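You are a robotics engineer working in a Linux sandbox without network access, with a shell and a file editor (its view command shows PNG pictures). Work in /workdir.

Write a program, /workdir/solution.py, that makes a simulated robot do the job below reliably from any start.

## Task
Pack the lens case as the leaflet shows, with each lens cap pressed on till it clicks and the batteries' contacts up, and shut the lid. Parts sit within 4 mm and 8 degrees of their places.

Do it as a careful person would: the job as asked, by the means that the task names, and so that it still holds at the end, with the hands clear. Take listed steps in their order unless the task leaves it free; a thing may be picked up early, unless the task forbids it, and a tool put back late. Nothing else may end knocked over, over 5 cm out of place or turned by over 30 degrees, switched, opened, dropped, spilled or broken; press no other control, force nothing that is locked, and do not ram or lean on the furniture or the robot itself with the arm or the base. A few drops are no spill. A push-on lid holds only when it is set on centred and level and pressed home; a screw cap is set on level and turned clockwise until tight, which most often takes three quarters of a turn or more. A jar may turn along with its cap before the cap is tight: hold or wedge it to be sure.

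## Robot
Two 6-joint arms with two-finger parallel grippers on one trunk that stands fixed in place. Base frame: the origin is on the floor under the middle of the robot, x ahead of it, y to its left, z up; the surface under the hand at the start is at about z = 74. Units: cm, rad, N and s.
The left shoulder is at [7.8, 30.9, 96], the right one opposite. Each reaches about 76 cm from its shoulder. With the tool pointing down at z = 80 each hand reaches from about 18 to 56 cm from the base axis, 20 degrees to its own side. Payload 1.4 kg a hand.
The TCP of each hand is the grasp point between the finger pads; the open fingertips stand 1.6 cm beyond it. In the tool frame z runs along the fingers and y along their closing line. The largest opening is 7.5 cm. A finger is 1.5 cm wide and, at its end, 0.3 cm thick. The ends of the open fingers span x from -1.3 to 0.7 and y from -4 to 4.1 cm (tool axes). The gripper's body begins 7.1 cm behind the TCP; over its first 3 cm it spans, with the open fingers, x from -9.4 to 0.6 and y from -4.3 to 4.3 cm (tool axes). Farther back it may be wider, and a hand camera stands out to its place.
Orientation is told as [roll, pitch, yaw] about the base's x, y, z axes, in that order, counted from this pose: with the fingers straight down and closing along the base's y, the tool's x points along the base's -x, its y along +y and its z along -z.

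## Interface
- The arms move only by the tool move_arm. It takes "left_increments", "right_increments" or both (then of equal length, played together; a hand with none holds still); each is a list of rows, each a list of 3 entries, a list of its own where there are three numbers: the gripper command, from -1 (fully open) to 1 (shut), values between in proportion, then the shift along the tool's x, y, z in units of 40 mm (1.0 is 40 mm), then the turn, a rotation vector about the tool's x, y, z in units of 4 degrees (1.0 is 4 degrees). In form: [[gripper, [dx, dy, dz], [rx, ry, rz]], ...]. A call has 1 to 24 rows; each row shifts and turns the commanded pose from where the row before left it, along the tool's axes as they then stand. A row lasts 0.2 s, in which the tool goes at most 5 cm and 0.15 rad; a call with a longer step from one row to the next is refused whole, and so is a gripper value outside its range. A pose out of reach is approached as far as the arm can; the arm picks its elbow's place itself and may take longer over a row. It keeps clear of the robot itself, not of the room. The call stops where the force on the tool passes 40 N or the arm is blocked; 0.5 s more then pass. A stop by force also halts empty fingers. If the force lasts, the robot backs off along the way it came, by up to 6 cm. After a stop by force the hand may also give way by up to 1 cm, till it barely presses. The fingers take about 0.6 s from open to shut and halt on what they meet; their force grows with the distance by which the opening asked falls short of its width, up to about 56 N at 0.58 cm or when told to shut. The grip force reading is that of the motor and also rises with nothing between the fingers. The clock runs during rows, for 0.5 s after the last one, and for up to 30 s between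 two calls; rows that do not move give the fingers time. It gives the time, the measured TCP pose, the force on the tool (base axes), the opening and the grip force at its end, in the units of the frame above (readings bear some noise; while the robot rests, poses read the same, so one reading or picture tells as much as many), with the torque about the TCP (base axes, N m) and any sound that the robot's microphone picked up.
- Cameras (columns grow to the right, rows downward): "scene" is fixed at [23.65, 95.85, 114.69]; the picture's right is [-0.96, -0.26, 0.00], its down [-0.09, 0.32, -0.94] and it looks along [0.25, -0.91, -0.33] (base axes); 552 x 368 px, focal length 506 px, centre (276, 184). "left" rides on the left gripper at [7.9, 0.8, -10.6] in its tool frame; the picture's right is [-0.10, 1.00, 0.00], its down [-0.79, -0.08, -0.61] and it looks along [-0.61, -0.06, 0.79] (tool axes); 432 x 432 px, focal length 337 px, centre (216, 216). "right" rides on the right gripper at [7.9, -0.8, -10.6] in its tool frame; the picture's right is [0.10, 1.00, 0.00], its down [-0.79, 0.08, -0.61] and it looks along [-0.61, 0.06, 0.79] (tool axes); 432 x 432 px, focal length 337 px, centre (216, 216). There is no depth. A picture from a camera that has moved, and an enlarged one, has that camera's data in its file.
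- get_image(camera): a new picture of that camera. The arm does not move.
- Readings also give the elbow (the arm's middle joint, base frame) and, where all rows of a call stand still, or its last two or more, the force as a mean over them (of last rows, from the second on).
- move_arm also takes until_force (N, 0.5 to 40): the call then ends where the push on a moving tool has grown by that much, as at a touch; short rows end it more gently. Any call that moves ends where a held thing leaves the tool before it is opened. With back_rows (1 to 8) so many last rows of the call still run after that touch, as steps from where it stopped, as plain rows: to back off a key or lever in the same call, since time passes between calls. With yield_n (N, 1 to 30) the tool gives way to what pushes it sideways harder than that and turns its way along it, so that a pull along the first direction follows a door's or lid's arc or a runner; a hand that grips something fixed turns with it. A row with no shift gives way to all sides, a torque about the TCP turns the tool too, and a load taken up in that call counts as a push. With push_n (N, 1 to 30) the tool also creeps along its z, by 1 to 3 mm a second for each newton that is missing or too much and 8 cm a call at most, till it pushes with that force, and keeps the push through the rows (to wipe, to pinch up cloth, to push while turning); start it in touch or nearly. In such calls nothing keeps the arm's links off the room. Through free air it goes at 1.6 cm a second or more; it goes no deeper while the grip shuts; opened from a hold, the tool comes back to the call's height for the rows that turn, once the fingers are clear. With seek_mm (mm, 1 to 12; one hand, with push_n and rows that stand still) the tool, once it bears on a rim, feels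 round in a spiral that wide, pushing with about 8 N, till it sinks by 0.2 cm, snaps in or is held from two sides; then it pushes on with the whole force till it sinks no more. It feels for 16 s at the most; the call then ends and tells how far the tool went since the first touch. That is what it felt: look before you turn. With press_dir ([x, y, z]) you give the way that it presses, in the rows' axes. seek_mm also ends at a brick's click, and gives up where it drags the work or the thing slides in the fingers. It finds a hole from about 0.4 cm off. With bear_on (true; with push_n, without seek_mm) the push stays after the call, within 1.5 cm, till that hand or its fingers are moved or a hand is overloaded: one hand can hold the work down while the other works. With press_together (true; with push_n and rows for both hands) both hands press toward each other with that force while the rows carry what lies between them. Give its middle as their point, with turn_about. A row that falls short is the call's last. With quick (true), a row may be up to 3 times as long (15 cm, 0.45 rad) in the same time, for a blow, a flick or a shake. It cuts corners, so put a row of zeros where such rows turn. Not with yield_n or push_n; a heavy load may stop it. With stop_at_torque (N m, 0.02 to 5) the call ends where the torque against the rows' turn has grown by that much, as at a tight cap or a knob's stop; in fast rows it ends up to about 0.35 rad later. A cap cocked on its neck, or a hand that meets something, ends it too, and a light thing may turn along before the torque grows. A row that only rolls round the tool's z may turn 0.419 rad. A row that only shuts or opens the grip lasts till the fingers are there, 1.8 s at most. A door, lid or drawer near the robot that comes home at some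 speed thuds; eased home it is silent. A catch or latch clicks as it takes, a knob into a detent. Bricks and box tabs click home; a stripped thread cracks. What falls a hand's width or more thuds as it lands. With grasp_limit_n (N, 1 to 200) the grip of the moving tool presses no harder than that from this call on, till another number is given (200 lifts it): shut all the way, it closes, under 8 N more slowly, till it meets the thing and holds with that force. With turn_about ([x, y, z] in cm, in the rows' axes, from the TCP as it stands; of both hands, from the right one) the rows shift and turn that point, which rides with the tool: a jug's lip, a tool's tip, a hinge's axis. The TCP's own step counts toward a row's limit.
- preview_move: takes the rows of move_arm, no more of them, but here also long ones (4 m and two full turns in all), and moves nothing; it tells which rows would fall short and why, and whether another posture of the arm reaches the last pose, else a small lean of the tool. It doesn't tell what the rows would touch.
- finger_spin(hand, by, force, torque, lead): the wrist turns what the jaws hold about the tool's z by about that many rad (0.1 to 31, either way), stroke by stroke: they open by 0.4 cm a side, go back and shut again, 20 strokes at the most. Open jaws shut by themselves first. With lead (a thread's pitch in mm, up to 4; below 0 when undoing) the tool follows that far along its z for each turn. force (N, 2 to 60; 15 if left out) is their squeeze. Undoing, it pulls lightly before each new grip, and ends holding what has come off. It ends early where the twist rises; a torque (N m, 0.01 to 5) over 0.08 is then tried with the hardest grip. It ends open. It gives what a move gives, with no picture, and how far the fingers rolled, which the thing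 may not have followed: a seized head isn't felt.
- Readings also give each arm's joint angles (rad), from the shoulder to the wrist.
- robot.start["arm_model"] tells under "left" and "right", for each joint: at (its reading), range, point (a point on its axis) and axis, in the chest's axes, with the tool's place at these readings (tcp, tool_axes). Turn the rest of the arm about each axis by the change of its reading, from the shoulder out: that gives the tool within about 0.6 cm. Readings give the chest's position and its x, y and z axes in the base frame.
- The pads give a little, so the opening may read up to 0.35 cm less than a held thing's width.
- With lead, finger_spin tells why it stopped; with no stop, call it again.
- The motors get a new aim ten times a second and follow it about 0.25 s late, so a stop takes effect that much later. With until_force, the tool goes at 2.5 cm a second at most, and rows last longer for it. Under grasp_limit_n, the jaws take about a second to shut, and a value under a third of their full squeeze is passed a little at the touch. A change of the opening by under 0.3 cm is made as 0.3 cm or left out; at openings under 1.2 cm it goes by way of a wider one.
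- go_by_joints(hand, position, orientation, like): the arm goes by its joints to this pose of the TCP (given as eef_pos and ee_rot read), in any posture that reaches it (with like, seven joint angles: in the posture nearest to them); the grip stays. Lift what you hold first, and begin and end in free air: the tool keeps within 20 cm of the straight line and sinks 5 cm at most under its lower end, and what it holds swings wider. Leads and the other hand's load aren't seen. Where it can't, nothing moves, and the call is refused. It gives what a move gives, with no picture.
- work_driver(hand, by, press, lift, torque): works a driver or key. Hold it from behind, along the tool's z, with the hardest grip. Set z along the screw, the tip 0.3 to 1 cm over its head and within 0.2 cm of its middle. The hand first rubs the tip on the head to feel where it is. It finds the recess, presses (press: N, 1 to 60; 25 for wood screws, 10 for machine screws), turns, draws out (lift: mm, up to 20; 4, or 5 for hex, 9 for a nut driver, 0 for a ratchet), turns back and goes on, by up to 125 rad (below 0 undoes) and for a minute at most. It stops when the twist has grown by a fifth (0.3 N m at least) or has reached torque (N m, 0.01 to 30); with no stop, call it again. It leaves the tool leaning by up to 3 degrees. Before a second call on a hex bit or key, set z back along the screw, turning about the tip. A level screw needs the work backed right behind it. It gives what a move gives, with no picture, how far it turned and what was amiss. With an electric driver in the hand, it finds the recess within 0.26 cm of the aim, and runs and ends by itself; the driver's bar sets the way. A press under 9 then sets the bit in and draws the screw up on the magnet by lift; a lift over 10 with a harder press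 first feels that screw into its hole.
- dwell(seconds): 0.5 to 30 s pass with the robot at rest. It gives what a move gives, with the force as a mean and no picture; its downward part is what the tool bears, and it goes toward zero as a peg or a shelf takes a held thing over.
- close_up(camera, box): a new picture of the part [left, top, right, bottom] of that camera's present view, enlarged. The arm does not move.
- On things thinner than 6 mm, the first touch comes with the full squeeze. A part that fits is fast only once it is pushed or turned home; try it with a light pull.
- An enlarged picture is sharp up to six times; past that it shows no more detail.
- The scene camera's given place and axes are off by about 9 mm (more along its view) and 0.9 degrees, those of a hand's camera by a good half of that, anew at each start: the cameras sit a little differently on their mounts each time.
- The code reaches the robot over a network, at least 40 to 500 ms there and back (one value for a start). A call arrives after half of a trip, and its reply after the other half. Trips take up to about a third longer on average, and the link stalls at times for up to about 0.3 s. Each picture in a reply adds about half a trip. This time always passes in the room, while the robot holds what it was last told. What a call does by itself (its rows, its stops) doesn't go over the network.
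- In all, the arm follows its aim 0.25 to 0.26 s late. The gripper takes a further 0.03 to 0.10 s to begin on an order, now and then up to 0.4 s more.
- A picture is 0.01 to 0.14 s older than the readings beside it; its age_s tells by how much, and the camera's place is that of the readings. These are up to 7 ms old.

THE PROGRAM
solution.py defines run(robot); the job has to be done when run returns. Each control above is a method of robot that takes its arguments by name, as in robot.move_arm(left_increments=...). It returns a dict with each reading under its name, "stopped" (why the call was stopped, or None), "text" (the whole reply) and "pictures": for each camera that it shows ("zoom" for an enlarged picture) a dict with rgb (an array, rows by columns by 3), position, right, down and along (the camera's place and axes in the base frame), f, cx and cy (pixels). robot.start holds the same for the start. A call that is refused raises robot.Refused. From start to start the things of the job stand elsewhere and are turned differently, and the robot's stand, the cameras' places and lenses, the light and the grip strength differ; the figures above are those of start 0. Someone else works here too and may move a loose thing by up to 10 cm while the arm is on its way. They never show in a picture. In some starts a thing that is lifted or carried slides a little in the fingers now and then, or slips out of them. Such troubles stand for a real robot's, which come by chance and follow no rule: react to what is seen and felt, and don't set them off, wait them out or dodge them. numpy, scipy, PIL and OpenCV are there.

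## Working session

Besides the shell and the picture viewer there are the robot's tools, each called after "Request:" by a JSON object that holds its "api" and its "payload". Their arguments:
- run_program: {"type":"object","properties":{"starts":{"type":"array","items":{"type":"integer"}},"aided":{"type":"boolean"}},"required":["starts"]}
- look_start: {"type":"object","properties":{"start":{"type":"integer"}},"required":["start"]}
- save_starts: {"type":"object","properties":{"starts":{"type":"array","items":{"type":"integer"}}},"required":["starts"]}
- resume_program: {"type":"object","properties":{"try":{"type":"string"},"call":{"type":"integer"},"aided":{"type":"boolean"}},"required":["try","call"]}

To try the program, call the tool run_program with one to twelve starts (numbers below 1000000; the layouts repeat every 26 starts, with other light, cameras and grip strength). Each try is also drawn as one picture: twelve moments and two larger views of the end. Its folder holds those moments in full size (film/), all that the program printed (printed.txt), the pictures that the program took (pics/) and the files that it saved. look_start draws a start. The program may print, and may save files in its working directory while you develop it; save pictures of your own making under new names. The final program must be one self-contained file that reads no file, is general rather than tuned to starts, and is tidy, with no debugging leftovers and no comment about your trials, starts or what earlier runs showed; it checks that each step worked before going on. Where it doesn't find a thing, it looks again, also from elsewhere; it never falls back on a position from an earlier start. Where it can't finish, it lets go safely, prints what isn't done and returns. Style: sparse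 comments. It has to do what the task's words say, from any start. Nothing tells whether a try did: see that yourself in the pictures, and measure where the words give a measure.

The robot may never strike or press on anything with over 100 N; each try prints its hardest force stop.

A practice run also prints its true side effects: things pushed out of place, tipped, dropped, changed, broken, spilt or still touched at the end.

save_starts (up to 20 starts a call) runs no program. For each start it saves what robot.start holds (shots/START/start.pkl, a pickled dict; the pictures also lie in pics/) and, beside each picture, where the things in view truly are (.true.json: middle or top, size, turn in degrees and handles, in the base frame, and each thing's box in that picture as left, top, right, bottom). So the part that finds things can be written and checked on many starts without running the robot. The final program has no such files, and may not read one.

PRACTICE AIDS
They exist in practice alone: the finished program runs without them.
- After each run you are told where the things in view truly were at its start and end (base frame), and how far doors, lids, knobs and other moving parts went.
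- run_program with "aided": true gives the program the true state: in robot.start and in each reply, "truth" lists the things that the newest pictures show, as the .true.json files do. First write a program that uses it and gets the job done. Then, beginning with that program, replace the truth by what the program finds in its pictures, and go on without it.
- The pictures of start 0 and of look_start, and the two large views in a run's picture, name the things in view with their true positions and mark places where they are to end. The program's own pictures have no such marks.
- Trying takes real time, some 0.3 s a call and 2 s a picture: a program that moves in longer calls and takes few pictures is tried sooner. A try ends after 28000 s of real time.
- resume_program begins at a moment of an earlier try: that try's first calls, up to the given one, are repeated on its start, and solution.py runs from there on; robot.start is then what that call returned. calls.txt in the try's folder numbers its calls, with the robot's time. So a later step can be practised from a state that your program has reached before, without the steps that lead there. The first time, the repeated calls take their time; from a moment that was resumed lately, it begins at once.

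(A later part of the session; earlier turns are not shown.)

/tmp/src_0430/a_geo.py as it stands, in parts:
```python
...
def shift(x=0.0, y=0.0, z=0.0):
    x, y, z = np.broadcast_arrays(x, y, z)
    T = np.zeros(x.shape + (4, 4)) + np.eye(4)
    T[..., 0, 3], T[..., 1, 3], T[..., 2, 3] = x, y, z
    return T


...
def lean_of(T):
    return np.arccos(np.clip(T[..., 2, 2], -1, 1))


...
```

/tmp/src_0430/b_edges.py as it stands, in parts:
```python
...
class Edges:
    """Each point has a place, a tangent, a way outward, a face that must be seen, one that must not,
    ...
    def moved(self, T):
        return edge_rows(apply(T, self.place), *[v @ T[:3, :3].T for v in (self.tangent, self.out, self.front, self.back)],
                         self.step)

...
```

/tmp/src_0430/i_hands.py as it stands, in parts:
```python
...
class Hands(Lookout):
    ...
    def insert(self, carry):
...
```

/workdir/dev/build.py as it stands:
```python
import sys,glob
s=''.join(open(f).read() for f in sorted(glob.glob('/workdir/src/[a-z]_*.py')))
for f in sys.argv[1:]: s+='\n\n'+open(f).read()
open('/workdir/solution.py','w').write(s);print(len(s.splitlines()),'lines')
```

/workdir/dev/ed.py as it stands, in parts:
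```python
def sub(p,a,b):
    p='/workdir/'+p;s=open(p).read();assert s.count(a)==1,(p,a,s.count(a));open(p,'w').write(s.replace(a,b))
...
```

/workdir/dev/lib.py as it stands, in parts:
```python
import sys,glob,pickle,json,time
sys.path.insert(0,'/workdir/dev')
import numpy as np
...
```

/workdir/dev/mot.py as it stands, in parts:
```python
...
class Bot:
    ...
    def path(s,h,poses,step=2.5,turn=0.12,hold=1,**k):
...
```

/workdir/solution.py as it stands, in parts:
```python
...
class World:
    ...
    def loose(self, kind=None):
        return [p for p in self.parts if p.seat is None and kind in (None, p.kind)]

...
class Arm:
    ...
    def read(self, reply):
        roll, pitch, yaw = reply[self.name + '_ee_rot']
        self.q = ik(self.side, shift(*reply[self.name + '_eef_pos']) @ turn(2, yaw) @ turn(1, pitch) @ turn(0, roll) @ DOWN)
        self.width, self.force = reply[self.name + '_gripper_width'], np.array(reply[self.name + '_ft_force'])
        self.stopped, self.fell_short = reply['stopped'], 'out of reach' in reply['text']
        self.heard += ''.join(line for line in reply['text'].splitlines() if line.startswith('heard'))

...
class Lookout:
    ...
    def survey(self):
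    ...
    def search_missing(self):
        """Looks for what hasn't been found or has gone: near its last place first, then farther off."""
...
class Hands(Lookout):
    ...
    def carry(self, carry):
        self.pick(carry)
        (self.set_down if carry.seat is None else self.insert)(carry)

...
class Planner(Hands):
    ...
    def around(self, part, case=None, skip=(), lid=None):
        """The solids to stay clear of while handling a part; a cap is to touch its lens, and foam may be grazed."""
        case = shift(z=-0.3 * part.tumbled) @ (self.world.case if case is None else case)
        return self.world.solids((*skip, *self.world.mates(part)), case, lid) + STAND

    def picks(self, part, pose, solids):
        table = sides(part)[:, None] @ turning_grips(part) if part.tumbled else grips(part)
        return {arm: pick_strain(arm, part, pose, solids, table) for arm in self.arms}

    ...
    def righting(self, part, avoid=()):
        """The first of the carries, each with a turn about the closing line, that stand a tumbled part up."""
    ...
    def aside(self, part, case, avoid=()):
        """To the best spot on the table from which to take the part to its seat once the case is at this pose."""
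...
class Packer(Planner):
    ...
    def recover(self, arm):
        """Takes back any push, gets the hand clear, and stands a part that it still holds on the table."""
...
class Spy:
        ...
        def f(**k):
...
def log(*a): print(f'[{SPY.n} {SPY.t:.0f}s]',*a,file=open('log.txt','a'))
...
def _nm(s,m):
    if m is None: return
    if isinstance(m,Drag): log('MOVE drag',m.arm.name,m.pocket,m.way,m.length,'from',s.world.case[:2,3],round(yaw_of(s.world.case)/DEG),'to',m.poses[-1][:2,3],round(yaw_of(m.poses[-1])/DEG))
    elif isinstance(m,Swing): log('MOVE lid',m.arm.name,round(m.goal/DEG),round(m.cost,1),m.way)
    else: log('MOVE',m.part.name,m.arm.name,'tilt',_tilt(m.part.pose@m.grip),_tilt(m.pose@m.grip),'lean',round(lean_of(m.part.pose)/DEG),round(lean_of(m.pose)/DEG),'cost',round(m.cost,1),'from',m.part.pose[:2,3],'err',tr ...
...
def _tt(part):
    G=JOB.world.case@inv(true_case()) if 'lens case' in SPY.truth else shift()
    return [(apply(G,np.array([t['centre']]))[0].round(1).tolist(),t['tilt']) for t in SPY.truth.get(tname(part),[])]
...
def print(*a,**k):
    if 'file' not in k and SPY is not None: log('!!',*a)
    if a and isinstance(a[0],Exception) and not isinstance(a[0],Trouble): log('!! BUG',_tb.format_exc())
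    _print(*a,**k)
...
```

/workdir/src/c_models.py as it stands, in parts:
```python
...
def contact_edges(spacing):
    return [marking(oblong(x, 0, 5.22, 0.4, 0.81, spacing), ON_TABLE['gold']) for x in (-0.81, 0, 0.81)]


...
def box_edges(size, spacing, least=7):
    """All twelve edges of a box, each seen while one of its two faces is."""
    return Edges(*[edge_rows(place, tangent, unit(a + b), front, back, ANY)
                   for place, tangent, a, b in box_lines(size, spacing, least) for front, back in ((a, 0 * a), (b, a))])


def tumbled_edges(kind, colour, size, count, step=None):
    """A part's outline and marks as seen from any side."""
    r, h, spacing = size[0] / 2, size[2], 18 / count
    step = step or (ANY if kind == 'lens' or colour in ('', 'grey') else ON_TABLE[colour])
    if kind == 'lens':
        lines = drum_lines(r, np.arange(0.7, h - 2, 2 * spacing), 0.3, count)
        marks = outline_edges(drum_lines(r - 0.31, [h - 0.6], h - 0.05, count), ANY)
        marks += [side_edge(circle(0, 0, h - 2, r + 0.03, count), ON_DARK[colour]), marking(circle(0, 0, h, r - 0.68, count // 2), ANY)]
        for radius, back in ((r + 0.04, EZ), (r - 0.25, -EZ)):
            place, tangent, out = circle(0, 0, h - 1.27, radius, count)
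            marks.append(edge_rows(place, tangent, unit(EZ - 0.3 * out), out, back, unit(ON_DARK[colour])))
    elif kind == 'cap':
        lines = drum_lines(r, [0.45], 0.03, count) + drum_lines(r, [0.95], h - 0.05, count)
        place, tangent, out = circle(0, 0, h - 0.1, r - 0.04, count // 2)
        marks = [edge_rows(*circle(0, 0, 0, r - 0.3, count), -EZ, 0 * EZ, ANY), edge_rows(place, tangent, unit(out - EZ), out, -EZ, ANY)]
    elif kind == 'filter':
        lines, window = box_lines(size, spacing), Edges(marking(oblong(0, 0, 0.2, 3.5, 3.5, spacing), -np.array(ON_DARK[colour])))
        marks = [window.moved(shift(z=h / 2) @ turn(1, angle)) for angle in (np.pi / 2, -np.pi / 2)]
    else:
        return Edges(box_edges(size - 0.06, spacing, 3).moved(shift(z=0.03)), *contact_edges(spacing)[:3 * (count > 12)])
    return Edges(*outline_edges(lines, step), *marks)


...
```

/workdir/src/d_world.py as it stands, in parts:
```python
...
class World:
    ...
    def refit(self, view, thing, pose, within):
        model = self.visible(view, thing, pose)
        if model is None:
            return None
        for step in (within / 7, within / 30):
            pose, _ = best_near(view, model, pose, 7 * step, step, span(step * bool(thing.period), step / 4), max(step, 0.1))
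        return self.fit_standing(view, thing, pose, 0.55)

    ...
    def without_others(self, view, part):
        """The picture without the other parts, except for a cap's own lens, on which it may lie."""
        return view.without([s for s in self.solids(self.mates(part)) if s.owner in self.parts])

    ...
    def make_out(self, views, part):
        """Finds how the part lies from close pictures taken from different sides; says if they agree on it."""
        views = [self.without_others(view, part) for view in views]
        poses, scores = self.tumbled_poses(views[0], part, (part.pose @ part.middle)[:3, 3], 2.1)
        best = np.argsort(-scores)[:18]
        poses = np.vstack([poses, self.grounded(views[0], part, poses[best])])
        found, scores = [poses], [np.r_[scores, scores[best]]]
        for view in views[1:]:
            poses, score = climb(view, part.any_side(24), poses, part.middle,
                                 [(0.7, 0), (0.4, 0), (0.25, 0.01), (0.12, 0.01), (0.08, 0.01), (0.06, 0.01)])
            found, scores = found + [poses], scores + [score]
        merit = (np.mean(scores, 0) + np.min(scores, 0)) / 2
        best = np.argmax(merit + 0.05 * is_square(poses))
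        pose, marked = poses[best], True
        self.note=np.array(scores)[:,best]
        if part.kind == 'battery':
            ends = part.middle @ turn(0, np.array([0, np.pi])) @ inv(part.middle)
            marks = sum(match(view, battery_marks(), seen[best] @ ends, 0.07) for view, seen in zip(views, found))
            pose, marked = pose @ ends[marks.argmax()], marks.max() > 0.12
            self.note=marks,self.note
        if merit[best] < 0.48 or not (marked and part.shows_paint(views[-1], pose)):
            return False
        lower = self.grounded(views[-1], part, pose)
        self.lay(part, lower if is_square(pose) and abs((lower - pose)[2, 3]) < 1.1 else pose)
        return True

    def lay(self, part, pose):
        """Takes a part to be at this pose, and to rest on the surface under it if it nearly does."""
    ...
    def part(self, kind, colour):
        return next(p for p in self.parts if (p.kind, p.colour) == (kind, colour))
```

```bash
cd /workdir; cat src/j_job.py
```

```text
# Deciding what to do next.

KINDS = 'lens', 'cap', 'filter', 'battery'
LIMIT = {'take': 5.5, 'lens': 4.5, 'cap': 4.5, 'filter': 4.5, 'battery': 4.5, 'lid': 4.0}
Need = namedtuple('Need', 'part strain limit')


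def least_strain(picks, places):
    return min(table.min() for table in picks.values()) + min(table.min() for _, _, table in places)


class Planner(Hands):
    def __init__(self, robot):
        super().__init__(robot)
        self.hopeful, self.bad_pockets = True, []

    def around(self, part, case=None, skip=(), lid=None):
        """The solids to stay clear of while handling a part; a cap is to touch its lens, and foam may be grazed."""
        case = shift(z=-0.3 * part.tumbled) @ (self.world.case if case is None else case)
        return self.world.solids((*skip, *self.world.mates(part)), case, lid) + STAND

    def picks(self, part, pose, solids):
        table = sides(part)[:, None] @ turning_grips(part) if part.tumbled else grips(part)
        return {arm: pick_strain(arm, part, pose, solids, table) for arm in self.arms}

    def places(self, part, case, solids):
        return [(arm, seat, place_strain(arm, part, case @ seat, solids))
                for arm in self.arms for seat in self.world.free_seats(part)]

    def direct(self, part, picks, places, case):
        return cheapest(best_carry(arm, part, picks[arm], table, case @ seat, seat) for arm, seat, table in places)

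    def righting(self, part, avoid=()):
        """The first of the carries, each with a turn about the closing line, that stand a tumbled part up."""
        solids, picks = self.world.solids((part,)) + STAND, self.picks(part, part.pose, self.around(part))
        spots, frames, table = free_spots(self.world, part, solids + list(avoid), 800)[0][:45], sides(part), turning_grips(part)
        spots, widths = np.stack([spots, spots @ turn(2, np.pi)]), np.round(breadth(part, frames), 1)
        options, lever = [Carry(np.inf, None, part, None, None, None)], norm((table @ shift(z=1.1) - part.middle)[:, :3, 3])
        for width in np.unique(widths) if spots.size else ():
            side = frames[widths == width][0]
            costs = np.array([pick_strain(arm, part, rests(part, side, spots)[..., None, :, :], solids, side @ table)
                              for arm in self.arms])
            to_go = np.where(np.arange(4) % (2 if part.kind == 'filter' else 4), np.inf, np.zeros(costs.shape[1:-1]))
            for _ in range(3):
                holding = (costs + to_go[..., None]).min((1, 2, 3), keepdims=True)
                resting = 4 + (costs + holding).min((0, 4))
                # A part lying one way round is the same as one lying the other way on the reversed spot.
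                to_go = np.minimum(to_go, np.minimum(resting, resting[::-1, :, [0, 3, 2, 1]]))
            for arm, onward in zip(self.arms, costs + to_go[..., None]):
                total = np.where((widths == width)[:, None], picks[arm] + onward.min((0, 1, 2)) + 0.4 * lever, np.inf)
                k, g = np.unravel_index((total + part.failures * RANDOM.random(total.shape)).argmin(), total.shape)
                pose = rests(part, frames[k], spots).reshape(-1, 4, 4)[onward[..., g].argmin()]
                options.append(Carry(total[k, g], arm, part, frames[k] @ table[g], pose, None))
        return cheapest(options)

    def aside(self, part, case, avoid=()):
        """To the best spot on the table from which to take the part to its seat once the case is at this pose."""
        if part.tumbled:
            return self.righting(part, avoid)
        picks = self.picks(part, part.pose, self.around(part))
        places = self.places(part, case, self.around(part, case, self.world.loose(), LID_OPEN))
        solids = self.world.solids((part,)) + STAND + case_solids(case)
        options = [Carry(np.inf, None, part, None, None, None)]
        for spot, room in list(zip(*free_spots(self.world, part, solids + list(avoid), 800)))[:50]:
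            there = self.picks(part, spot, solids)
            first = cheapest(best_carry(arm, part, picks[arm], there[arm], spot) for arm in picks)
            second = min(self.direct(part, there, places, case).cost, 10)
            options.append(first._replace(cost=first.cost + second + 4 / room + norm(spot[:3, 3] - part.pose[:3, 3]) / 80))
        return cheapest(options)

    def next_carry(self, part):
        """Straight to its seat, or first to a spot where the same or the other hand can take it better."""
        if part.tumbled:
            return self.righting(part)
        solids, case = self.around(part), self.world.case
        picks, places = self.picks(part, part.pose, solids), self.places(part, case, solids)
        direct = self.direct(part, picks, places, case)
        if direct.cost <= least_strain(picks, places) + {'cap': 1.5, 'filter': 10}.get(part.kind, 3):
            return direct
        relay = self.aside(part, case)
        return direct if direct.cost < relay.cost else relay

    def unblock(self, parts):
        """The carry that takes away a neighbour which keeps the hands from one of these parts."""
        case = self.world.case
        standing = [p for p in self.world.loose() if p.slot is None and p.pose is not None]
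        for part in parts:
            near = sorted(set(standing) - {part}, key=lambda p: norm(p.pose[:2, 3] - part.pose[:2, 3]))[:4]
            for others in [[p] for p in near] + [near]:
                picks = self.picks(part, part.pose, self.around(part, skip=others))
                places = self.places(part, case, self.around(part, skip=others, lid=LID_OPEN))
                if others and np.isfinite(least_strain(picks, places)):
                    keep_out = [Solid(part.pose, (-9, 9), (-9, 9), (0, 6), 9)]
                    carry = cheapest(self.aside(other, case, keep_out) for other in others)
                    if np.isfinite(carry.cost):
                        return carry
        return None

    def taking(self, part, *lids):
        """The need to reach a part with the lid at one of these angles. The limit allows for a far part's own strain."""
        def strain_at(case):
            return min(table.min() for lid in lids
                       for table in self.picks(part, part.pose, self.around(part, case, self.world.loose(), lid)).values())
        return Need(part, strain_at, max(LIMIT['take'], strain_at(shift(x=500)) + 1.5))

    def placing(self, part, seat):
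        earlier = [p for p in self.world.loose() if KINDS.index(p.kind) <= KINDS.index(part.kind)]

        def strain_at(case):
            solids = self.around(part, case, self.world.loose(), LID_OPEN)
            solids += [p.solid(case @ s) for p in earlier for s in p.seats() if norm(s[:2, 3] - seat[:2, 3]) > 1]
            return min(place_strain(arm, part, case @ seat, solids).min() for arm in self.arms)
        return Need(part, strain_at, LIMIT[part.kind])

    def shutting(self):
        def strain_at(case):
            return min(plan_lid(arm, self.world, case, LID_OPEN, 0.0, self.world.loose()).cost for arm in self.arms)
        return Need(None, strain_at, LIMIT['lid'])

    def swing_to(self, goal):
        swing = cheapest(plan_lid(arm, self.world, self.world.case, self.world.lid, goal) for arm in self.arms)
        return swing if np.isfinite(swing.cost) else None

    def pull_options(self, case, pockets, discs, least):
        """Every drag from this pose by an arm that reaches a pocket, with the discs that it comes too near."""
        ways = circle(0, 0, 0, 1, 16)[0][:, :2]
        corners = case_solids(shift())[0].corners()
        front = min(apply(self.world.case, corners)[:, 0].min() - 0.5, self.world.table[0, 0] + 0.5)
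        for pocket in pockets:
            cost, arm = cheapest((pin_strain(arm, self.world, case, pocket, self.world.loose()).min(), arm) for arm in self.arms)
            if cost < 5:
                poses = trail(case, pocket, ways, 11)
                near = np.logical_or.accumulate(clearance(poses, discs) < least, 1)
                on_table = apply(poses, corners)[..., 0].min(-1) > front
                for k, length in zip(*grid(range(len(ways)), (3, 5, 7, 9, 11))):
                    if on_table[k, length - 1]:
                        yield (Drag(arm, pocket, ways[k], length, poses[k, :length]), near[k, length - 1],
                               cost + 6 * self.bad_pockets.count(tuple(pocket)))

    def plan_drags(self, needs, spare):
        """The cheapest drags after which all needs are met, and the parts to take out of their way first.
        spare holds the needs to reach those parts that can be taken at present."""
        world, movable = self.world, {need.part for need in spare}
        things = [t for t in world.loose() + [world.rack] if t.pose is not None]
        owners = np.array([t for t in things for _ in outline(t)] + [None] * len(world.leaflet_outline()))
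        discs = np.vstack([outline(t) for t in things] + [world.leaflet_outline()])
        least = np.minimum(clearance(world.case, discs) - 0.2, 1.5)
        pockets = {tuple(seat[:2, 3]) for p in world.loose('lens') + world.loose('battery') for seat in world.free_seats(p)}
        heap, order, tried, expanded = [(0.0, 0, (), frozenset(), False)], itertools.count(1), set(), set()

        def cell(case, size):
            return tuple(np.round(np.r_[case[:2, 3], 18 * yaw_of(case)] / size))

        def holds(need, drag):
            return all(need.strain(case) < need.limit - 0.7 for case in drag.poses[:-3:-1])

        def pinned(drag):
            return pin_strain(drag.arm, world, drag.poses[-1], drag.pocket, world.loose()).min() < 5

        while heap and len(tried) < 2500:
            cost, _, drags, in_way, done = heapq.heappop(heap)
            if done:
                return drags, in_way
            case = drags[-1].poses[-1] if drags else world.case
            if drags and cell(case, 2) not in tried:
                unmet = next((need for need in needs if not holds(need, drags[-1])), None)
                if unmet:
                    needs = [unmet] + [need for need in needs if need is not unmet]
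                elif pinned(drags[-1]):
                    buried = {need.part for need in spare if not holds(need, drags[-1])} - in_way
                    heapq.heappush(heap, (cost + 3 * len(buried), next(order), drags, in_way | buried, True))
                else:
                    continue
                tried.add(cell(case, 2))
            if len(drags) < 4 and cell(case, 4) not in expanded and (not drags or pinned(drags[-1])):
                expanded.add(cell(case, 4))
                for drag, near, effort in self.pull_options(case, map(np.array, sorted(pockets)), discs, least):
                    met = frozenset(owners[near]) - in_way
                    if met <= movable and cell(drag.poses[-1], 2) not in tried:
                        extra = 2.5 + drag.length / 6 + effort / 2 + 3 * len(met)
                        heapq.heappush(heap, (cost + extra, next(order), drags + (drag,), in_way | met, False))
        return None

    def next_move(self):
        """The case is slid till all is in reach, parts behind the lid are fetched with it half lowered, then all is packed."""
        world, case, loose = self.world, self.world.case, self.world.loose()
        if not loose:
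            return self.swing_to(0.0)
        known = [p for p in loose if p.pose is not None]
        for carry in (self.righting(p, case_solids(case)) for p in known if p.tumbled):
            if np.isfinite(carry.cost):
                return carry
        spare = [need for need in (self.taking(p, LID_OPEN) for p in known) if need.strain(case) <= need.limit]
        shut_in = [p for p in known if p not in [need.part for need in spare]]
        lowered = world.lid if world.lid < 1.4 else LID_AJAR + LID_PLAY
        behind = [n.part for n in (self.taking(p, lowered) for p in shut_in)
                  if n.part.slot is None and n.strain(case) <= n.limit and n.part.failures < 6]
        if world.lid < LID_OPEN:
            carry = cheapest([Carry(np.inf, *[None] * 5)] + [self.aside(p, case, case_solids(case)) for p in behind])
            carry = carry if np.isfinite(carry.cost) else self.unblock(behind)
            if carry:
                return carry
            for part in shut_in:
                part.failures += 3
            return self.swing_to(LID_OPEN)
        due = next(world.loose(kind) for kind in KINDS if world.loose(kind))
        needs = [self.taking(p, LID_OPEN, LID_AJAR + LID_PLAY) if p.slot is None else self.taking(p, LID_OPEN)
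                 for p in shut_in + [need.part for need in spare if need.part.slot is not None]]
        needs = [need for need in needs if np.isfinite(need.limit)] + [self.shutting()]
        needs += [self.placing(p, seat) for p in {p.name: p for p in loose}.values() for seat in world.free_seats(p)]
        spare = [need for need in spare if need.part.slot is None]
        unmet = [need for need in needs if need.strain(case) > need.limit]
        if len(known) < len(loose) and not self.peeked and self.swing_to(LID_AJAR):
            self.peeked = True
            return self.swing_to(LID_AJAR)
        plan = unmet and self.hopeful and self.plan_drags(unmet + [n for n in needs if n not in unmet], spare)
        self.hopeful = self.hopeful and plan is not None
        if plan:
            return self.clear_way(*plan, due)
        carries = [self.next_carry(p) for p in due if p.pose is not None and p not in behind]
        carry = min(carries, key=lambda carry: carry.cost + 2 * carry.part.failures, default=None)
        if behind and self.swing_to(LID_AJAR):
            self.hopeful = True
            return self.swing_to(LID_AJAR)
        if carry and np.isfinite(carry.cost):
            return carry
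        for need in unmet:
            plan = need.part in due and self.plan_drags([need], spare)
            if plan:
                return self.clear_way(*plan, due)
        if not carries:
            self.must_search = True
            raise Trouble(f'the {due[0].name} was not found')
        return self.unblock([carry.part for carry in carries])

    def clear_way(self, drags, in_way, due):
        """Packs or sets aside one of the parts in the case's way; with none left, the first drag."""
        if not in_way:
            return drags[0]
        swept = [s for drag in drags for case in drag.poses[::2] for s in case_solids(case)]
        options = []
        for part in in_way:
            carry = self.next_carry(part) if part in due else None
            if not (carry and carry.seat is not None and carry.cost < 6
                    and all(norm(carry.seat[:2, 3] - drag.pocket) > 1 for drag in drags) and part.kind != 'battery'):
                carry = self.aside(part, drags[-1].poses[-1], swept)
            options.append(carry)
        carry = cheapest(options)
        return carry if np.isfinite(carry.cost) else self.unblock(list(in_way))


class Packer(Planner):
    def __init__(self, robot):
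        super().__init__(robot)
        self.move, self.troubled = None, False
        self.setbacks = Trouble, robot.Refused, ValueError, np.linalg.LinAlgError

    def pack(self):
        self.survey()
        patience = 25
        for _ in range(100):
            try:
                self.step()
            except self.setbacks as trouble:
                print(trouble)
                self.note_failure()
                patience -= 4 if self.move is None else 1
            if patience < 0 or not self.world.loose() and self.world.lid == 0:
                return

    def step(self):
        world, self.move = self.world, None
        for arm in self.arms if self.troubled else ():
            self.recover(arm)
        self.troubled = False
        if world.case_lost:
            self.find_case()
        if self.must_search:
            self.search_missing()
        self.move = self.next_move()
        if self.move is None:
            raise Trouble('the next step is out of reach')
        {Carry: self.carry, Drag: self.drag, Swing: self.swing}[type(self.move)](self.move)

    def note_failure(self):
        self.troubled = True
        if isinstance(self.move, Carry):
            self.move.part.failures += 1
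        if isinstance(self.move, Drag):
            self.bad_pockets.append(tuple(self.move.pocket))

    def recover(self, arm):
        """Takes back any push, gets the hand clear, and stands a part that it still holds on the table."""
        if arm.parked:
            return
        if arm.held is not None and arm.held.kind == 'cap' and 'snap' in arm.heard:
            arm.held.seat = arm.held.seats()[0]
            self.let_go(arm, 1.0)
        if arm.dropped:
            arm.held.pose = arm.tool @ arm.hold
            self.mislay(arm.held, tumbled=True)
            arm.held = None
        arm.line(arm.tool, 0.6)
        if arm.tool[2, 3] < TABLE + 12:
            arm.go(shift(z=3) @ arm.tool, 0.6)
            arm.go(hover(arm.tool, max(TABLE + 12 - arm.tool[2, 3], 0.0)))
        if arm.held is not None:
            self.check_hold(arm)
            self.put_back(arm)

    def withdraw(self, arm):
        """Parks the arm. A part for which no place is found is lowered onto what is below it."""
        with suppress(*self.setbacks):
            if self.troubled:
                self.recover(arm)
        with suppress(*self.setbacks):
            if arm.held is not None:
                arm.line(shift(z=TABLE - arm.held.lowest(arm.tool @ arm.hold)) @ arm.tool, 0.4, until_force=8)
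                self.let_go(arm, 2.0)
                arm.go(hover(arm.tool, 8.0))
            arm.travel(arm.park)

    def undone(self):
        return [f'pack the {part.name}' for part in self.world.loose()] + ['shut the lid'] * bool(self.world.lid)


def run(robot):
    packer = Packer(robot)
    try:
        packer.pack()
    except packer.setbacks as trouble:
        print(trouble)
    for arm in sorted(packer.arms, key=lambda arm: arm.parked):
        packer.withdraw(arm)
    print('Not done: ' + ', '.join(packer.undone()) if packer.undone() else 'The case is packed and shut.')
```

```bash
cd /workdir; cat > /tmp/e.py <<'EOF'
import sys; sys.path.insert(0,'/workdir/dev')
from ed import *
sub('src/d_world.py', "        self.note=np.array(scores)[:,best]\n", "")
sub('src/d_world.py', "            self.note=marks,self.note\n", "")
sub('src/c_models.py', "return Edges(box_edges(size - 0.06, spacing, 3).moved(shift(z=0.03)), *contact_edges(spacing)[:3 * (count > 12)])", "return Edges(box_edges(size - 0.06, spacing, 3).moved(shift(z=0.03)))")
sub('src/d_world.py', """        views = [self.without_others(view, part) for view in views]
        poses, scores = self.tumbled_poses""", """        if part.kind == 'battery' and lean_of(part.pose) < 0.1:
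            fits = [self.refit(view, part, part.pose, 1.2) for view in views]
            if all(fit and fit.merit > 0.4 for fit in fits):
                self.lay(part, fits[-1].world)
                return True
        views = [self.without_others(view, part) for view in views]
        poses, scores = self.tumbled_poses""")
EOF
python /tmp/e.py; cat dev/drop.py; cat dev/tumble.py; cat dev/b.sh; cat dev/full.py
```

```text
# deliberate drops: DROP(part) -> bool is asked at each travel with a held part
_rng=np.random.default_rng(5)
DROP=lambda part:False
_travel=Arm.travel
def _tr(s,goal):
    if s.held is None or not DROP(s.held): return _travel(s,goal)
    def play(poses,*a,**k):
        del s.play
        poses=list(poses);n=int(_rng.integers(2,len(poses)));held=s.held
        if n>3: s.play(poses[:n-3],0)
        rows=[];g=[s.grip]*min(n,3)+[1-(s.width+1.0)/3.75]*1
        for T,grip in zip(poses[max(n-3,0) if n>3 else 0:],g):
            step,s.aim=to_twist(inv(s.aim)@T),T;rows.append([grip,(step[:3]/4).tolist(),(step[3:]/(4*DEG)).tolist()])
        s.read(s.robot.move_arm(**{s.name+'_increments':rows}));s.aim=fk(s.side,s.q);P=s.tool@s.hold
        s.play([],5) if 0 else None
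        s.read(s.robot.move_arm(**{s.name+'_increments':[[1,[0,0,0],[0,0,0]]]*5}))
        log('DROPPED',held.name,'row',n,'of',len(poses),'at',P[:3,3],'lean',round(lean_of(P)/DEG))
        raise Trouble(f'the {held.name} has slipped out')
    s.play=play
    try: return _travel(s,goal)
    finally: s.__dict__.pop('play',None)
Arm.travel=_tr
# tumble parts on purpose, then find and right them
TODO=[('cap',2),('filter',1),('battery',1),('battery',2)]
def _pack(s):
    global rests
    s.survey();w=s.world;orig=rests;used=[]
    def attempt(f):
        try: f()
        except Trouble as t:
            print(t);[s.recover(a) for a in s.arms];s.search_missing()
    for kind,k in TODO:
        cand=[p for p in w.loose(kind) if p.pose is not None and p not in used]
        p=min(cand,key=lambda p:min(t.min() for t in s.picks(p,p.pose,s.around(p)).values()));used.append(p)
        log('=== TUMBLE',p.name,k)
        rests=lambda *a:np.roll(orig(*a),-k,axis=-3)
        for _ in range(4):
            if p.pose is None or abs(lean_of(p.pose)-k*np.pi/2)<0.2: break
            was=p.tumbled;p.tumbled=True;c=s.righting(p);p.tumbled=was or p.slot is None
            if not np.isfinite(c.cost): log('INF');break
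            s.move=c;_nm(s,c);attempt(lambda:s.carry(c))
        rests=orig
        if p.pose is not None: s.mislay(p,True)
        log('=== FIND',_tt(p));s.search_missing()
        for _ in range(5):
            if p.pose is None or not p.tumbled: break
            c=s.righting(p)
            if not np.isfinite(c.cost): log('INF');break
            s.move=c;_nm(s,c);attempt(lambda:s.carry(c))
        log('=== RESULT',p.tumbled,_tt(p))
Packer.pack=_pack
# usage: b.sh [state.pkl] [extra appendix...]
cd /workdir; st=$1; [ -n "$st" ] && shift
if [ -n "$st" ] && [ "$st" != - ]; then echo "RESUME='/workdir/runs/$st'" > /tmp/res.py; else echo > /tmp/res.py; fi
python dev/build.py dev/dbg.py dev/full.py /tmp/res.py "$@"
def _tilt(T): return round(np.degrees(np.arccos(np.clip(-T[2,2],-1,1))))
def _nm(s,m):
    if m is None: return
    if isinstance(m,Drag): log('MOVE drag',m.arm.name,m.pocket,m.way,m.length,'from',s.world.case[:2,3],round(yaw_of(s.world.case)/DEG),'to',m.poses[-1][:2,3],round(yaw_of(m.poses[-1])/DEG))
    elif isinstance(m,Swing): log('MOVE lid',m.arm.name,round(m.goal/DEG),round(m.cost,1),m.way)
    else: log('MOVE',m.part.name,m.arm.name,'tilt',_tilt(m.part.pose@m.grip),_tilt(m.pose@m.grip),'lean',round(lean_of(m.part.pose)/DEG),round(lean_of(m.pose)/DEG),'cost',round(m.cost,1),'from',m.part.pose[:2,3],'err',true_err(m.part),'SEAT' if m.seat is not None else f'aside {m.pose[:2,3]}')
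_next=Packer.next_move
def _n(s):
    save_state(s);m=_next(s);_nm(s,m);return m
Packer.next_move=_n
def _truth(part,seat):
    if 'lens case' not in SPY.truth or not true_poses(part): return ''
    P=min([inv(true_case()@seat)@P for P in true_poses(part)],key=lambda P:norm(P[:3,3]))
    return f"TRUE {P[:3,3]} yaw {round(wrap(yaw_of(P),np.pi)/DEG) if part.period else 0} tilt {[t['tilt'] for t in SPY.truth[tname(part)]]}"
def _ins(s,r,arm,target,height): log('  IN',r,f'h {height():.2f}',arm.force,_truth(arm.held,s.move.seat))
traced(Hands,'slide_in',_ins);traced(Hands,'press_on',_ins)
traced(Hands,'sight',lambda s,r,arm,seat:log('  sight missed',r[1],'elbow %.2f'%(arm.q[2]-BEND),'est',(inv(r[0])@arm.tool@arm.hold)[:3,3],_truth(arm.held,seat)))
traced(Hands,'see_lid',lambda s,r,arm:log('  lid',round(s.world.lid/DEG,1),[t['now'] for t in SPY.truth.get('lens case lid',[])]))
traced(Hands,'find_case',lambda s,r:log('  case',s.world.case[:2,3],round(yaw_of(s.world.case)/DEG),(true_case()[:2,3],round(yaw_of(true_case())/DEG)) if SPY.truth else ''))
traced(Lookout,'search',lambda s,r,*a,**k:log('  search',r,[(t.name,true_err(t)) for t in s.world.parts+[s.world.rack] if t.seat is None and (true_err(t) in('none',) or true_err(t)!='?' and true_err(t)>0.7)],'leaflet',s.world.leaflet is not None))
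def _seat(s,r,view,part,seat):
    snap(view,[(part.close,inv(view.pose)@s.case@seat,[])],f'seat {r}');dump(view,'seat',part=part.name,seat=seat)
    log(f'  seat {r}',_truth(part,seat))
traced(World,'seated',_seat)
def _tt(part):
    G=JOB.world.case@inv(true_case()) if 'lens case' in SPY.truth else shift()
    return [(apply(G,np.array([t['centre']]))[0].round(1).tolist(),t['tilt']) for t in SPY.truth.get(tname(part),[])]
def _pp(part,T): return ((T@part.middle)[:3,3].round(1).tolist(),round(lean_of(T)/DEG))
def _ts(s,r,view,part,within):
    snap(view,[(part.any_side(24),inv(view.pose)@T,[]) for T in r],'fallen '+part.name);dump(view,'fallen',part=part.name,last=part.last_pose,within=within)
    log('  sightings',part.name,[_pp(part,T) for T in r],'TRUE',_tt(part))
traced(World,'tumbled_sightings',_ts)
_mo=World.make_out
def _m(s,views,part):
    guess=part.pose;r=_mo(s,views,part);log('  totals',[round(match(s.without_others(v,part),part.any_side(24),part.pose[None],0.048)[0],2) for v in views[-1:]])
    for v in views: snap(v,[(part.any_side(24),inv(v.pose)@part.pose,[])],f'fallzoom {r}');dump(v,'fallzoom',part=part.name,guess=guess)
    log('  make_out',r,_pp(part,part.pose),'tumbled',part.tumbled,'TRUE',_tt(part));return r
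World.make_out=_m
def _rt(s,r,view,part,within):
    f=getattr(view,'last',None);snap(view,[(part.any_side(48),inv(view.pose)@(r.world if r else part.pose),[])],f'refitT {r.support if r else 0:.2f}');dump(view,'refitT',part=part.name)
    log('  refitT',(round(r.support,2),r.count,_pp(part,r.world)) if r else None,'was',_pp(part,part.pose),'TRUE',_tt(part))
traced(World,'refit_tumbled',_rt)
traced(World,'measure_table',lambda s,r,v:log('  table',s.table.ravel(),'cal',s.calibration.x[3:]*np.tile([57.3]*6+[1,1,1,57.3,57.3,57.3]*2,2)))
_rec=Packer.recover
def _r(s,a):
    if not a.parked: log('RECOVER')
    _rec(s,a)
Packer.recover=_r
_run=run
def run(robot):
    global SPY,JOB
    SPY=Spy(robot);init=Packer.__init__
    def new(s,r):
        global JOB
        init(s,r);JOB=s
    Packer.__init__=new
    if RESUME:
        j=load_state(Packer,robot,RESUME);Packer.__new__=lambda c,r:j;Packer.__init__=lambda s,r:None;j.survey=lambda:None
    try: _run(SPY)
    except Exception: _tb.print_exc(file=_sys.stdout)
    log('END cpu',round(_time.process_time()))
import sys as _sys
RESUME=None
_print=print
def print(*a,**k):
    if 'file' not in k and SPY is not None: log('!!',*a)
    if a and isinstance(a[0],Exception) and not isinstance(a[0],Trouble): log('!! BUG',_tb.format_exc())
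    _print(*a,**k)
_look=Arm.look
def _lk(s,*a):
    n=SPY.n;v=_look(s,*a)
    if SPY.n>n+1: log('  retook',(SPY.n-n-1)//2,'elbow %.2f'%(s.q[2]-BEND))
    return v
Arm.look=_lk
```

```bash
cd /workdir; cat > dev/droptest.py <<'EOF'
# drop parts on the way to the case, then find and right them
TODO=['filter','battery','filter','battery']
def _pack(s):
    global DROP
    s.survey();w=s.world;used=[]
    def attempt(f):
        try: f()
        except Trouble as t:
            print(t);[s.recover(a) for a in s.arms];s.search_missing()
    for kind in TODO:
        cand=[p for p in w.loose(kind) if p.pose is not None and p not in used]
        p=min(cand,key=lambda p:min(t.min() for t in s.picks(p,p.pose,s.around(p)).values()));used.append(p)
        log('=== DROP',p.name)
        c=s.aside(p,w.case)
        if not np.isfinite(c.cost): log('INF');continue
        DROP=lambda part:True
        s.move=c;_nm(s,c);attempt(lambda:s.carry(c))
        DROP=lambda part:False
        log('=== FOUND',p.pose is not None,_tt(p))
        for _ in range(5):
            if p.pose is None or not p.tumbled: break
            c=s.righting(p)
            if not np.isfinite(c.cost): log('INF');break
            s.move=c;_nm(s,c);attempt(lambda:s.carry(c))
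        log('=== RESULT',p.tumbled,_tt(p))
Packer.pack=_pack
EOF
bash dev/b.sh - dev/drop.py dev/droptest.py; python -c "import ast;ast.parse(open('solution.py').read())"
```

```text
2692 lines
```

Request:
{"api": "run_program", "payload": {"starts": [25], "aided": true}}

```text
start 25: the program ran to its end; ended at 700 s after 321 calls; force stops 0; side effects: none; picture: runs/043_start25/film.png
truly, at the start (base frame, cm): lens case middle [41.3, -13.3, 75.9], turned -78.0 degrees; red-ringed lens middle [32.8, 31.4, 76.4], turned -117.0 degrees; yellow-ringed lens middle [37.5, 13.2, 76.6], turned 90.0 degrees; green-ringed lens middle [52.6, 32.6, 76.7], turned 97.0 degrees; white-ringed lens middle [60.7, -4.6, 76.9], turned 96.0 degrees; orange filter middle [49.8, 15.9, 77.1], turned -118.0 degrees; blue filter middle [53.8, 23.3, 77.1], turned -118.0 degrees; grey filter middle [51.8, 19.6, 77.1], turned -118.0 degrees; camera battery middle [29.3, -34.4, 76.6], turned -106.0 degrees; camera battery middle [37.5, -35.6, 76.6], turned 64.0 degrees; red lens cap middle [50.6, -50.4, 74.7], turned 158.0 degrees; yellow lens cap middle [32.5, -44.4, 74.7], turned 174.0 degrees; green lens cap middle [63.9, -32.7, 74.7], turned 10.0 degrees; white lens cap middle [61.3, -14.6, 74.7], turned -16.0 degrees; lens case lid middle [56.8, -9.9, 85.5], turned to 108.0 degrees (shut 0.0, open 108.0); filter rack middle [51.8, 19.6, 75.0], turned -118.0 degrees
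truly, at the end (base frame, cm): lens case middle [41.3, -13.3, 75.9], turned -78.0 degrees; red-ringed lens middle [32.8, 31.4, 76.4], turned -117.0 degrees; yellow-ringed lens middle [37.5, 13.2, 76.6], turned 90.0 degrees; green-ringed lens middle [52.6, 32.6, 76.7], turned 97.0 degrees; white-ringed lens middle [60.7, -4.6, 76.9], turned 96.0 degrees; orange filter middle [35.7, 24.0, 74.4], turned 28.0 degrees; blue filter middle [54.0, 23.7, 77.2], turned -118.0 degrees; grey filter middle [51.5, 21.8, 77.0], turned -106.0 degrees; camera battery middle [29.3, -34.4, 76.6], turned -106.0 degrees; camera battery middle [41.8, -37.2, 76.6], turned 93.0 degrees; red lens cap middle [50.6, -50.4, 74.7], turned 158.0 degrees; yellow lens cap middle [32.5, -44.4, 74.7], turned 174.0 degrees; green lens cap middle [63.9, -32.7, 74.7], turned 10.0 degrees; white lens cap middle [61.3, -14.6, 74.7], turned -16.0 degrees
truly, parts that move: lens case lid turns from 0 (shut) to 108 (open) degrees: 108 at the start, 108 to 108 on the way, 108 at the end
the orange filter has slipped out
the orange filter is not where it was thought to be
the orange filter is not where it was thought to be
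the orange filter is not where it was thought to be
the orange filter is not where it was thought to be
the orange filter is not where it was thought to be
the battery has slipped out
the grey filter has slipped out
the grey filter is not where it was thought to be
the grey filter is not where it was thought to be
the left arm was stopped on its way
Not done: pack the red lens, pack the yellow lens, pack the green lens, pack the white lens, pack the red cap, pack the yellow cap, pack the green cap, pack the white cap, pack the orange filter, pack the blue filter, pack the grey filter, pack the battery, pack the battery, shut the lid
```

```bash
cd /workdir; cut -c1-260 runs/043_start25/log.txt | grep -v "^.*table\b" | head -120
```

```text
[71 126s]   refit white cap NONE
[75 135s]   refit white cap m0.10 s0.42 moved [ 0.33  0.66 -0.06]
[79 144s]   refit white cap m0.09 s0.34 moved [ 0.45 -1.5  -0.  ]
[82 146s]   refit white cap NONE
[86 154s]   refit white cap m0.12 s0.43 moved [0.09 0.44 0.03]
[90 163s]   refit white cap m0.15 s0.48 moved [ 0.28  0.34 -0.03]
[94 173s]   refit white cap m0.14 s0.64 moved [-1.16  1.35  0.07]
[98 180s]   refit white cap m0.04 s0.30 moved [0.71 1.34 0.01]
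[102 188s]   refit white cap NONE
[107 199s]   refit white cap m0.08 s0.40 moved [0.63 1.5  0.01]
[111 210s]   refit white cap NONE
[114 214s]   refit white cap m0.03 s0.21 moved [-0.82 -0.67 -0.06]
[126 247s]   refit white cap m0.10 s0.38 moved [-0.86 -1.47  0.04]
[136 275s]   refit white lens m0.86 s0.93 moved [-0.69  1.03  0.31]
[141 287s]   refit white cap m0.78 s0.92 moved [ 0.87 -1.05  0.3 ]
[141 287s]   search True [('green lens', 0.71)] leaflet True
 -0.07 -0.07  0.31]
[141 287s] === DROP orange filter
[141 287s] MOVE orange filter left tilt 0 0 lean 0 0 cost 3.1 from [49.69 15.72] err 0.26 aside [42.82 29.71]
[145 298s]   refit rack m0.75 s0.95 moved [ 0.09 -0.08  0.07]
[153 308s]   hold s1.00 n53 w0.76 shift [ 0.1   0.01 -0.04] turn [-0.18 -0.99  0.42]
[156 315s] DROPPED orange filter row 8 of 11 at [43.64 27.31 78.1 ] lean 0
[156 315s] !! the orange filter has slipped out
[156 315s] RECOVER
[159 320s]   search True [('green lens', 0.71), ('orange filter', 'none')] leaflet True
[161 322s]   sightings orange filter [([35.8, 23.9, 75.4], 66), ([32.6, 26.5, 76.9], 155)] TRUE [([35.3, 23.7, 74.4], 90)]
[165 334s]   totals [np.float64(0.98)]
[165 334s]   make_out True ([35.3, 23.8, 74.4], 90) tumbled True TRUE [([35.3, 23.7, 74.4], 90)]
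[165 334s]   search True [('green lens', 0.71), ('orange filter', 2.57)] leaflet True
[165 334s] === FOUND True [([35.3, 23.7, 74.4], 90)]
[165 334s] MOVE orange filter left tilt 50 40 lean 90 180 cost 5.9 from [34.12 26.01] err 2.57 aside [32.02 19.96]
[168 344s]   refitT None was ([35.3, 23.8, 74.4], 90) TRUE [([35.3, 23.7, 74.4], 90)]
[168 344s] !! the orange filter is not where it was thought to be
[168 344s] RECOVER
[171 348s]   search True [('green lens', 0.71), ('orange filter', 'none')] leaflet True
[173 350s]   sightings orange filter [([35.6, 23.3, 75.2], 91)] TRUE [([35.3, 23.7, 74.4], 90)]
[177 360s]   totals [np.float64(0.99)]
[177 360s]   make_out True ([35.3, 24.0, 74.4], 90) tumbled True TRUE [([35.3, 23.7, 74.4], 90)]
[177 360s]   search True [('green lens', 0.71), ('orange filter', 2.59)] leaflet True
[177 360s] MOVE orange filter left tilt 50 40 lean 90 90 cost 6.0 from [37.47 25.12] err 2.59 aside [42.64 28.8 ]
[180 371s]   refitT None was ([35.3, 24.0, 74.4], 90) TRUE [([35.3, 23.7, 74.4], 90)]
[180 371s] !! the orange filter is not where it was thought to be
[180 371s] RECOVER
[183 375s]   search True [('green lens', 0.71), ('orange filter', 'none')] leaflet True
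[185 378s]   sightings orange filter [] TRUE [([35.3, 23.7, 74.4], 90)]
[187 384s]   sightings orange filter [([35.2, 24.0, 74.8], 96), ([32.5, 22.5, 76.6], 25)] TRUE [([35.3, 23.7, 74.4], 90)]
[191 395s]   totals [np.float64(0.98)]
[191 395s]   make_out True ([35.5, 23.8, 74.4], 90) tumbled True TRUE [([35.3, 23.7, 74.4], 90)]
[191 395s]   search True [('green lens', 0.71), ('orange filter', 2.46)] leaflet True
[191 395s] MOVE orange filter left tilt 50 40 lean 90 180 cost 6.0 from [34.31 25.98] err 2.46 aside [39.53 25.66]
[194 405s]   refitT None was ([35.5, 23.8, 74.4], 90) TRUE [([35.3, 23.7, 74.4], 90)]
[194 405s] !! the orange filter is not where it was thought to be
[194 405s] RECOVER
[197 409s]   search True [('green lens', 0.71), ('orange filter', 'none')] leaflet True
[199 413s]   sightings orange filter [([35.7, 23.8, 74.4], 90), ([32.5, 25.8, 77.2], 64)] TRUE [([35.3, 23.7, 74.4], 90)]
[204 424s]   totals [np.float64(1.0)]
[204 424s]   make_out True ([35.5, 23.9, 74.4], 90) tumbled True TRUE [([35.3, 23.7, 74.4], 90)]
[204 424s]   search True [('green lens', 0.71), ('orange filter', 2.25)] leaflet True
[204 424s] MOVE orange filter left tilt 50 40 lean 90 90 cost 6.0 from [33.28 22.72] err 2.25 aside [44.   27.63]
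[207 436s]   refitT None was ([35.5, 23.9, 74.4], 90) TRUE [([35.3, 23.7, 74.4], 90)]
[207 436s] !! the orange filter is not where it was thought to be
[207 436s] RECOVER
[210 440s]   search True [('green lens', 0.71), ('orange filter', 'none')] leaflet True
[212 443s]   sightings orange filter [([35.6, 23.5, 74.4], 90), ([35.7, 27.9, 77.5], 130)] TRUE [([35.3, 23.7, 74.4], 90)]
[218 460s]   totals [np.float64(0.87)]
[218 460s]   make_out True ([35.4, 24.0, 74.4], 90) tumbled True TRUE [([35.3, 23.7, 74.4], 90)]
[218 460s]   search True [('green lens', 0.71), ('orange filter', 2.71)] leaflet True
[218 460s] MOVE orange filter left tilt 50 40 lean 90 180 cost 6.0 from [34.28 26.23] err 2.71 aside [40.28 28.76]
[221 471s]   refitT None was ([35.4, 24.0, 74.4], 90) TRUE [([35.3, 23.7, 74.4], 90)]
[221 471s] !! the orange filter is not where it was thought to be
[221 471s] RECOVER
[224 476s]   search True [('green lens', 0.71), ('orange filter', 'none')] leaflet True
[226 478s]   sightings orange filter [([36.0, 23.4, 74.4], 90), ([31.2, 26.9, 77.5], 37)] TRUE [([35.3, 23.7, 74.4], 90)]
[230 490s]   totals [np.float64(0.92)]
[230 490s]   make_out True ([35.7, 23.5, 74.4], 90) tumbled True TRUE [([35.3, 23.7, 74.4], 90)]
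[230 490s]   search True [('green lens', 0.71), ('orange filter', 2.16)] leaflet True
[230 490s] === RESULT True [([35.3, 23.7, 74.4], 90)]
[230 490s] === DROP battery
[230 490s] MOVE battery right tilt 0 0 lean 0 0 cost 2.6 from [ 37.35 -35.86] err 0.02 aside [ 41.85 -38.79]
[234 500s]   refit battery m0.98 s1.00 moved [ 0.1  -0.02 -0.22]
[239 507s]   hold s1.00 n58 w3.73 shift [-0.03  0.03  0.01] turn [ 0.14 -0.15  0.14]
[242 515s] DROPPED battery row 10 of 13 at [ 41.79 -37.37  78.12] lean 1
[242 515s] !! the battery has slipped out
[242 515s] RECOVER
[245 519s]   search True [('green lens', 0.71), ('orange filter', 2.16), ('battery', 'none')] leaflet True
[248 524s]   sightings battery [([41.9, -37.4, 76.5], 0), ([29.2, -34.6, 76.5], 0), ([48.8, -29.1, 77.3], 25)] TRUE [([29.1, -34.7, 76.6], 0), ([41.6, -37.4, 76.6], 0)]
[252 536s]   refit battery m0.98 s1.00 moved [-0.09  0.02 -0.18]
[252 536s]   refit battery m0.51 s0.82 moved [-0.4  -0.29 -0.06]
[252 536s]   totals [np.float64(0.49)]
[252 536s]   make_out True ([41.5, -37.7, 76.6], 0) tumbled False TRUE [([29.1, -34.7, 76.6], 0), ([41.6, -37.4, 76.6], 0)]
[252 536s]   search True [('green lens', 0.71), ('orange filter', 2.16)] leaflet True
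[252 536s] === FOUND True [([29.1, -34.7, 76.6], 0), ([41.6, -37.4, 76.6], 0)]
[252 536s] === RESULT False [([29.1, -34.7, 76.6], 0), ([41.6, -37.4, 76.6], 0)]
[252 536s] === DROP grey filter
[252 536s] MOVE grey filter left tilt 8 8 lean 0 0 cost 3.7 from [51.76 19.34] err 0.35 aside [43.79 27.61]
[257 548s]   refit rack m0.93 s0.97 moved [0.   0.07 0.  ]
[263 556s]   hold s0.91 n43 w0.73 shift [-0.02 -0.01 -0.11] turn [-0.52  1.3   0.41]
[265 561s] DROPPED grey filter row 2 of 9 at [48.32 19.92 80.11] lean 1
[265 561s] !! the grey filter has slipped out
[265 561s] RECOVER
[266 562s] RECOVER
[267 563s]   search True [('green lens', 0.71), ('orange filter', 2.16), ('grey filter', 'none')] leaflet True
[270 567s]   sightings grey filter [([50.2, 18.3, 77.3], 143)] TRUE [([49.7, 19.9, 78.5], 0)]
[274 578s]   totals [np.float64(0.25)]
[274 578s]   make_out False ([50.2, 18.3, 77.3], 143) tumbled True TRUE [([49.7, 19.9, 78.5], 0)]
[277 587s]   sightings grey filter [([49.9, 15.0, 77.3], 68), ([50.6, 19.8, 77.5], 51)] TRUE [([49.7, 19.9, 78.5], 0)]
[282 601s]   totals [np.float64(0.13)]
[282 601s]   make_out False ([49.9, 15.0, 77.3], 68) tumbled True TRUE [([49.7, 19.9, 78.5], 0)]
[288 618s]   totals [np.float64(0.45)]
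[288 618s]   make_out True ([52.5, 19.4, 76.6], 19) tumbled True TRUE [([49.7, 19.9, 78.5], 0)]
[288 618s]   search True [('green lens', 0.71), ('orange filter', 2.16), ('grey filter', 3.6)] leaflet True
[288 618s] === FOUND True [([49.7, 19.9, 78.5], 0)]
[288 618s] MOVE grey filter left tilt 9 10 lean 19 0 cost 1.6 from [53.2  18.99] err 3.6 aside [30.76  8.25]
[291 629s]   refitT None was ([52.5, 19.4, 76.6], 19) TRUE [([50.1, 20.3, 78.5], 14)]
[291 629s] !! the grey filter is not where it was thought to be
[291 629s] RECOVER
[294 634s]   search True [('green lens', 0.71), ('orange filter', 2.16), ('grey filter', 'none')] leaflet True
[296 637s]   sightings grey filter [([47.8, 17.4, 77.5], 125), ([54.2, 20.0, 74.4], 90)] TRUE [([51.1, 21.6, 77.0], 72)]
[300 648s]   totals [np.float64(0.46)]
[300 648s]   make_out True ([48.9, 16.3, 75.7], 23) tumbled True TRUE [([51.1, 21.6, 77.0], 72)]
```

```bash
cd /workdir; cat dev/sh.py; ls runs/043_start25/dbg | grep -i refitT; python dev/sh.py 043_start25 160 230 refitT
```

```text
import sys,glob,cv2,numpy as np
d=sys.argv[1];a,b=int(sys.argv[2]),int(sys.argv[3]);pat=sys.argv[4] if len(sys.argv)>4 else ''
F=[f for f in sorted(glob.glob(f'/workdir/runs/{d}/dbg/*{pat}*.jpg')) if a<=int(f.split('/')[-1][:4])<=b][:12]
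I=[cv2.imread(f) for f in F];c=min(4,len(I));I+=[I[0]*0]*(-len(I)%c)
cv2.imwrite('/workdir/view/a.png',np.vstack([np.hstack(I[i:i+c]) for i in range(0,len(I),c)]))
0168_refitT.jpg
0180_refitT.jpg
0194_refitT.jpg
0207_refitT.jpg
0221_refitT.jpg
0291_refitT.jpg
0303_refitT.jpg
```

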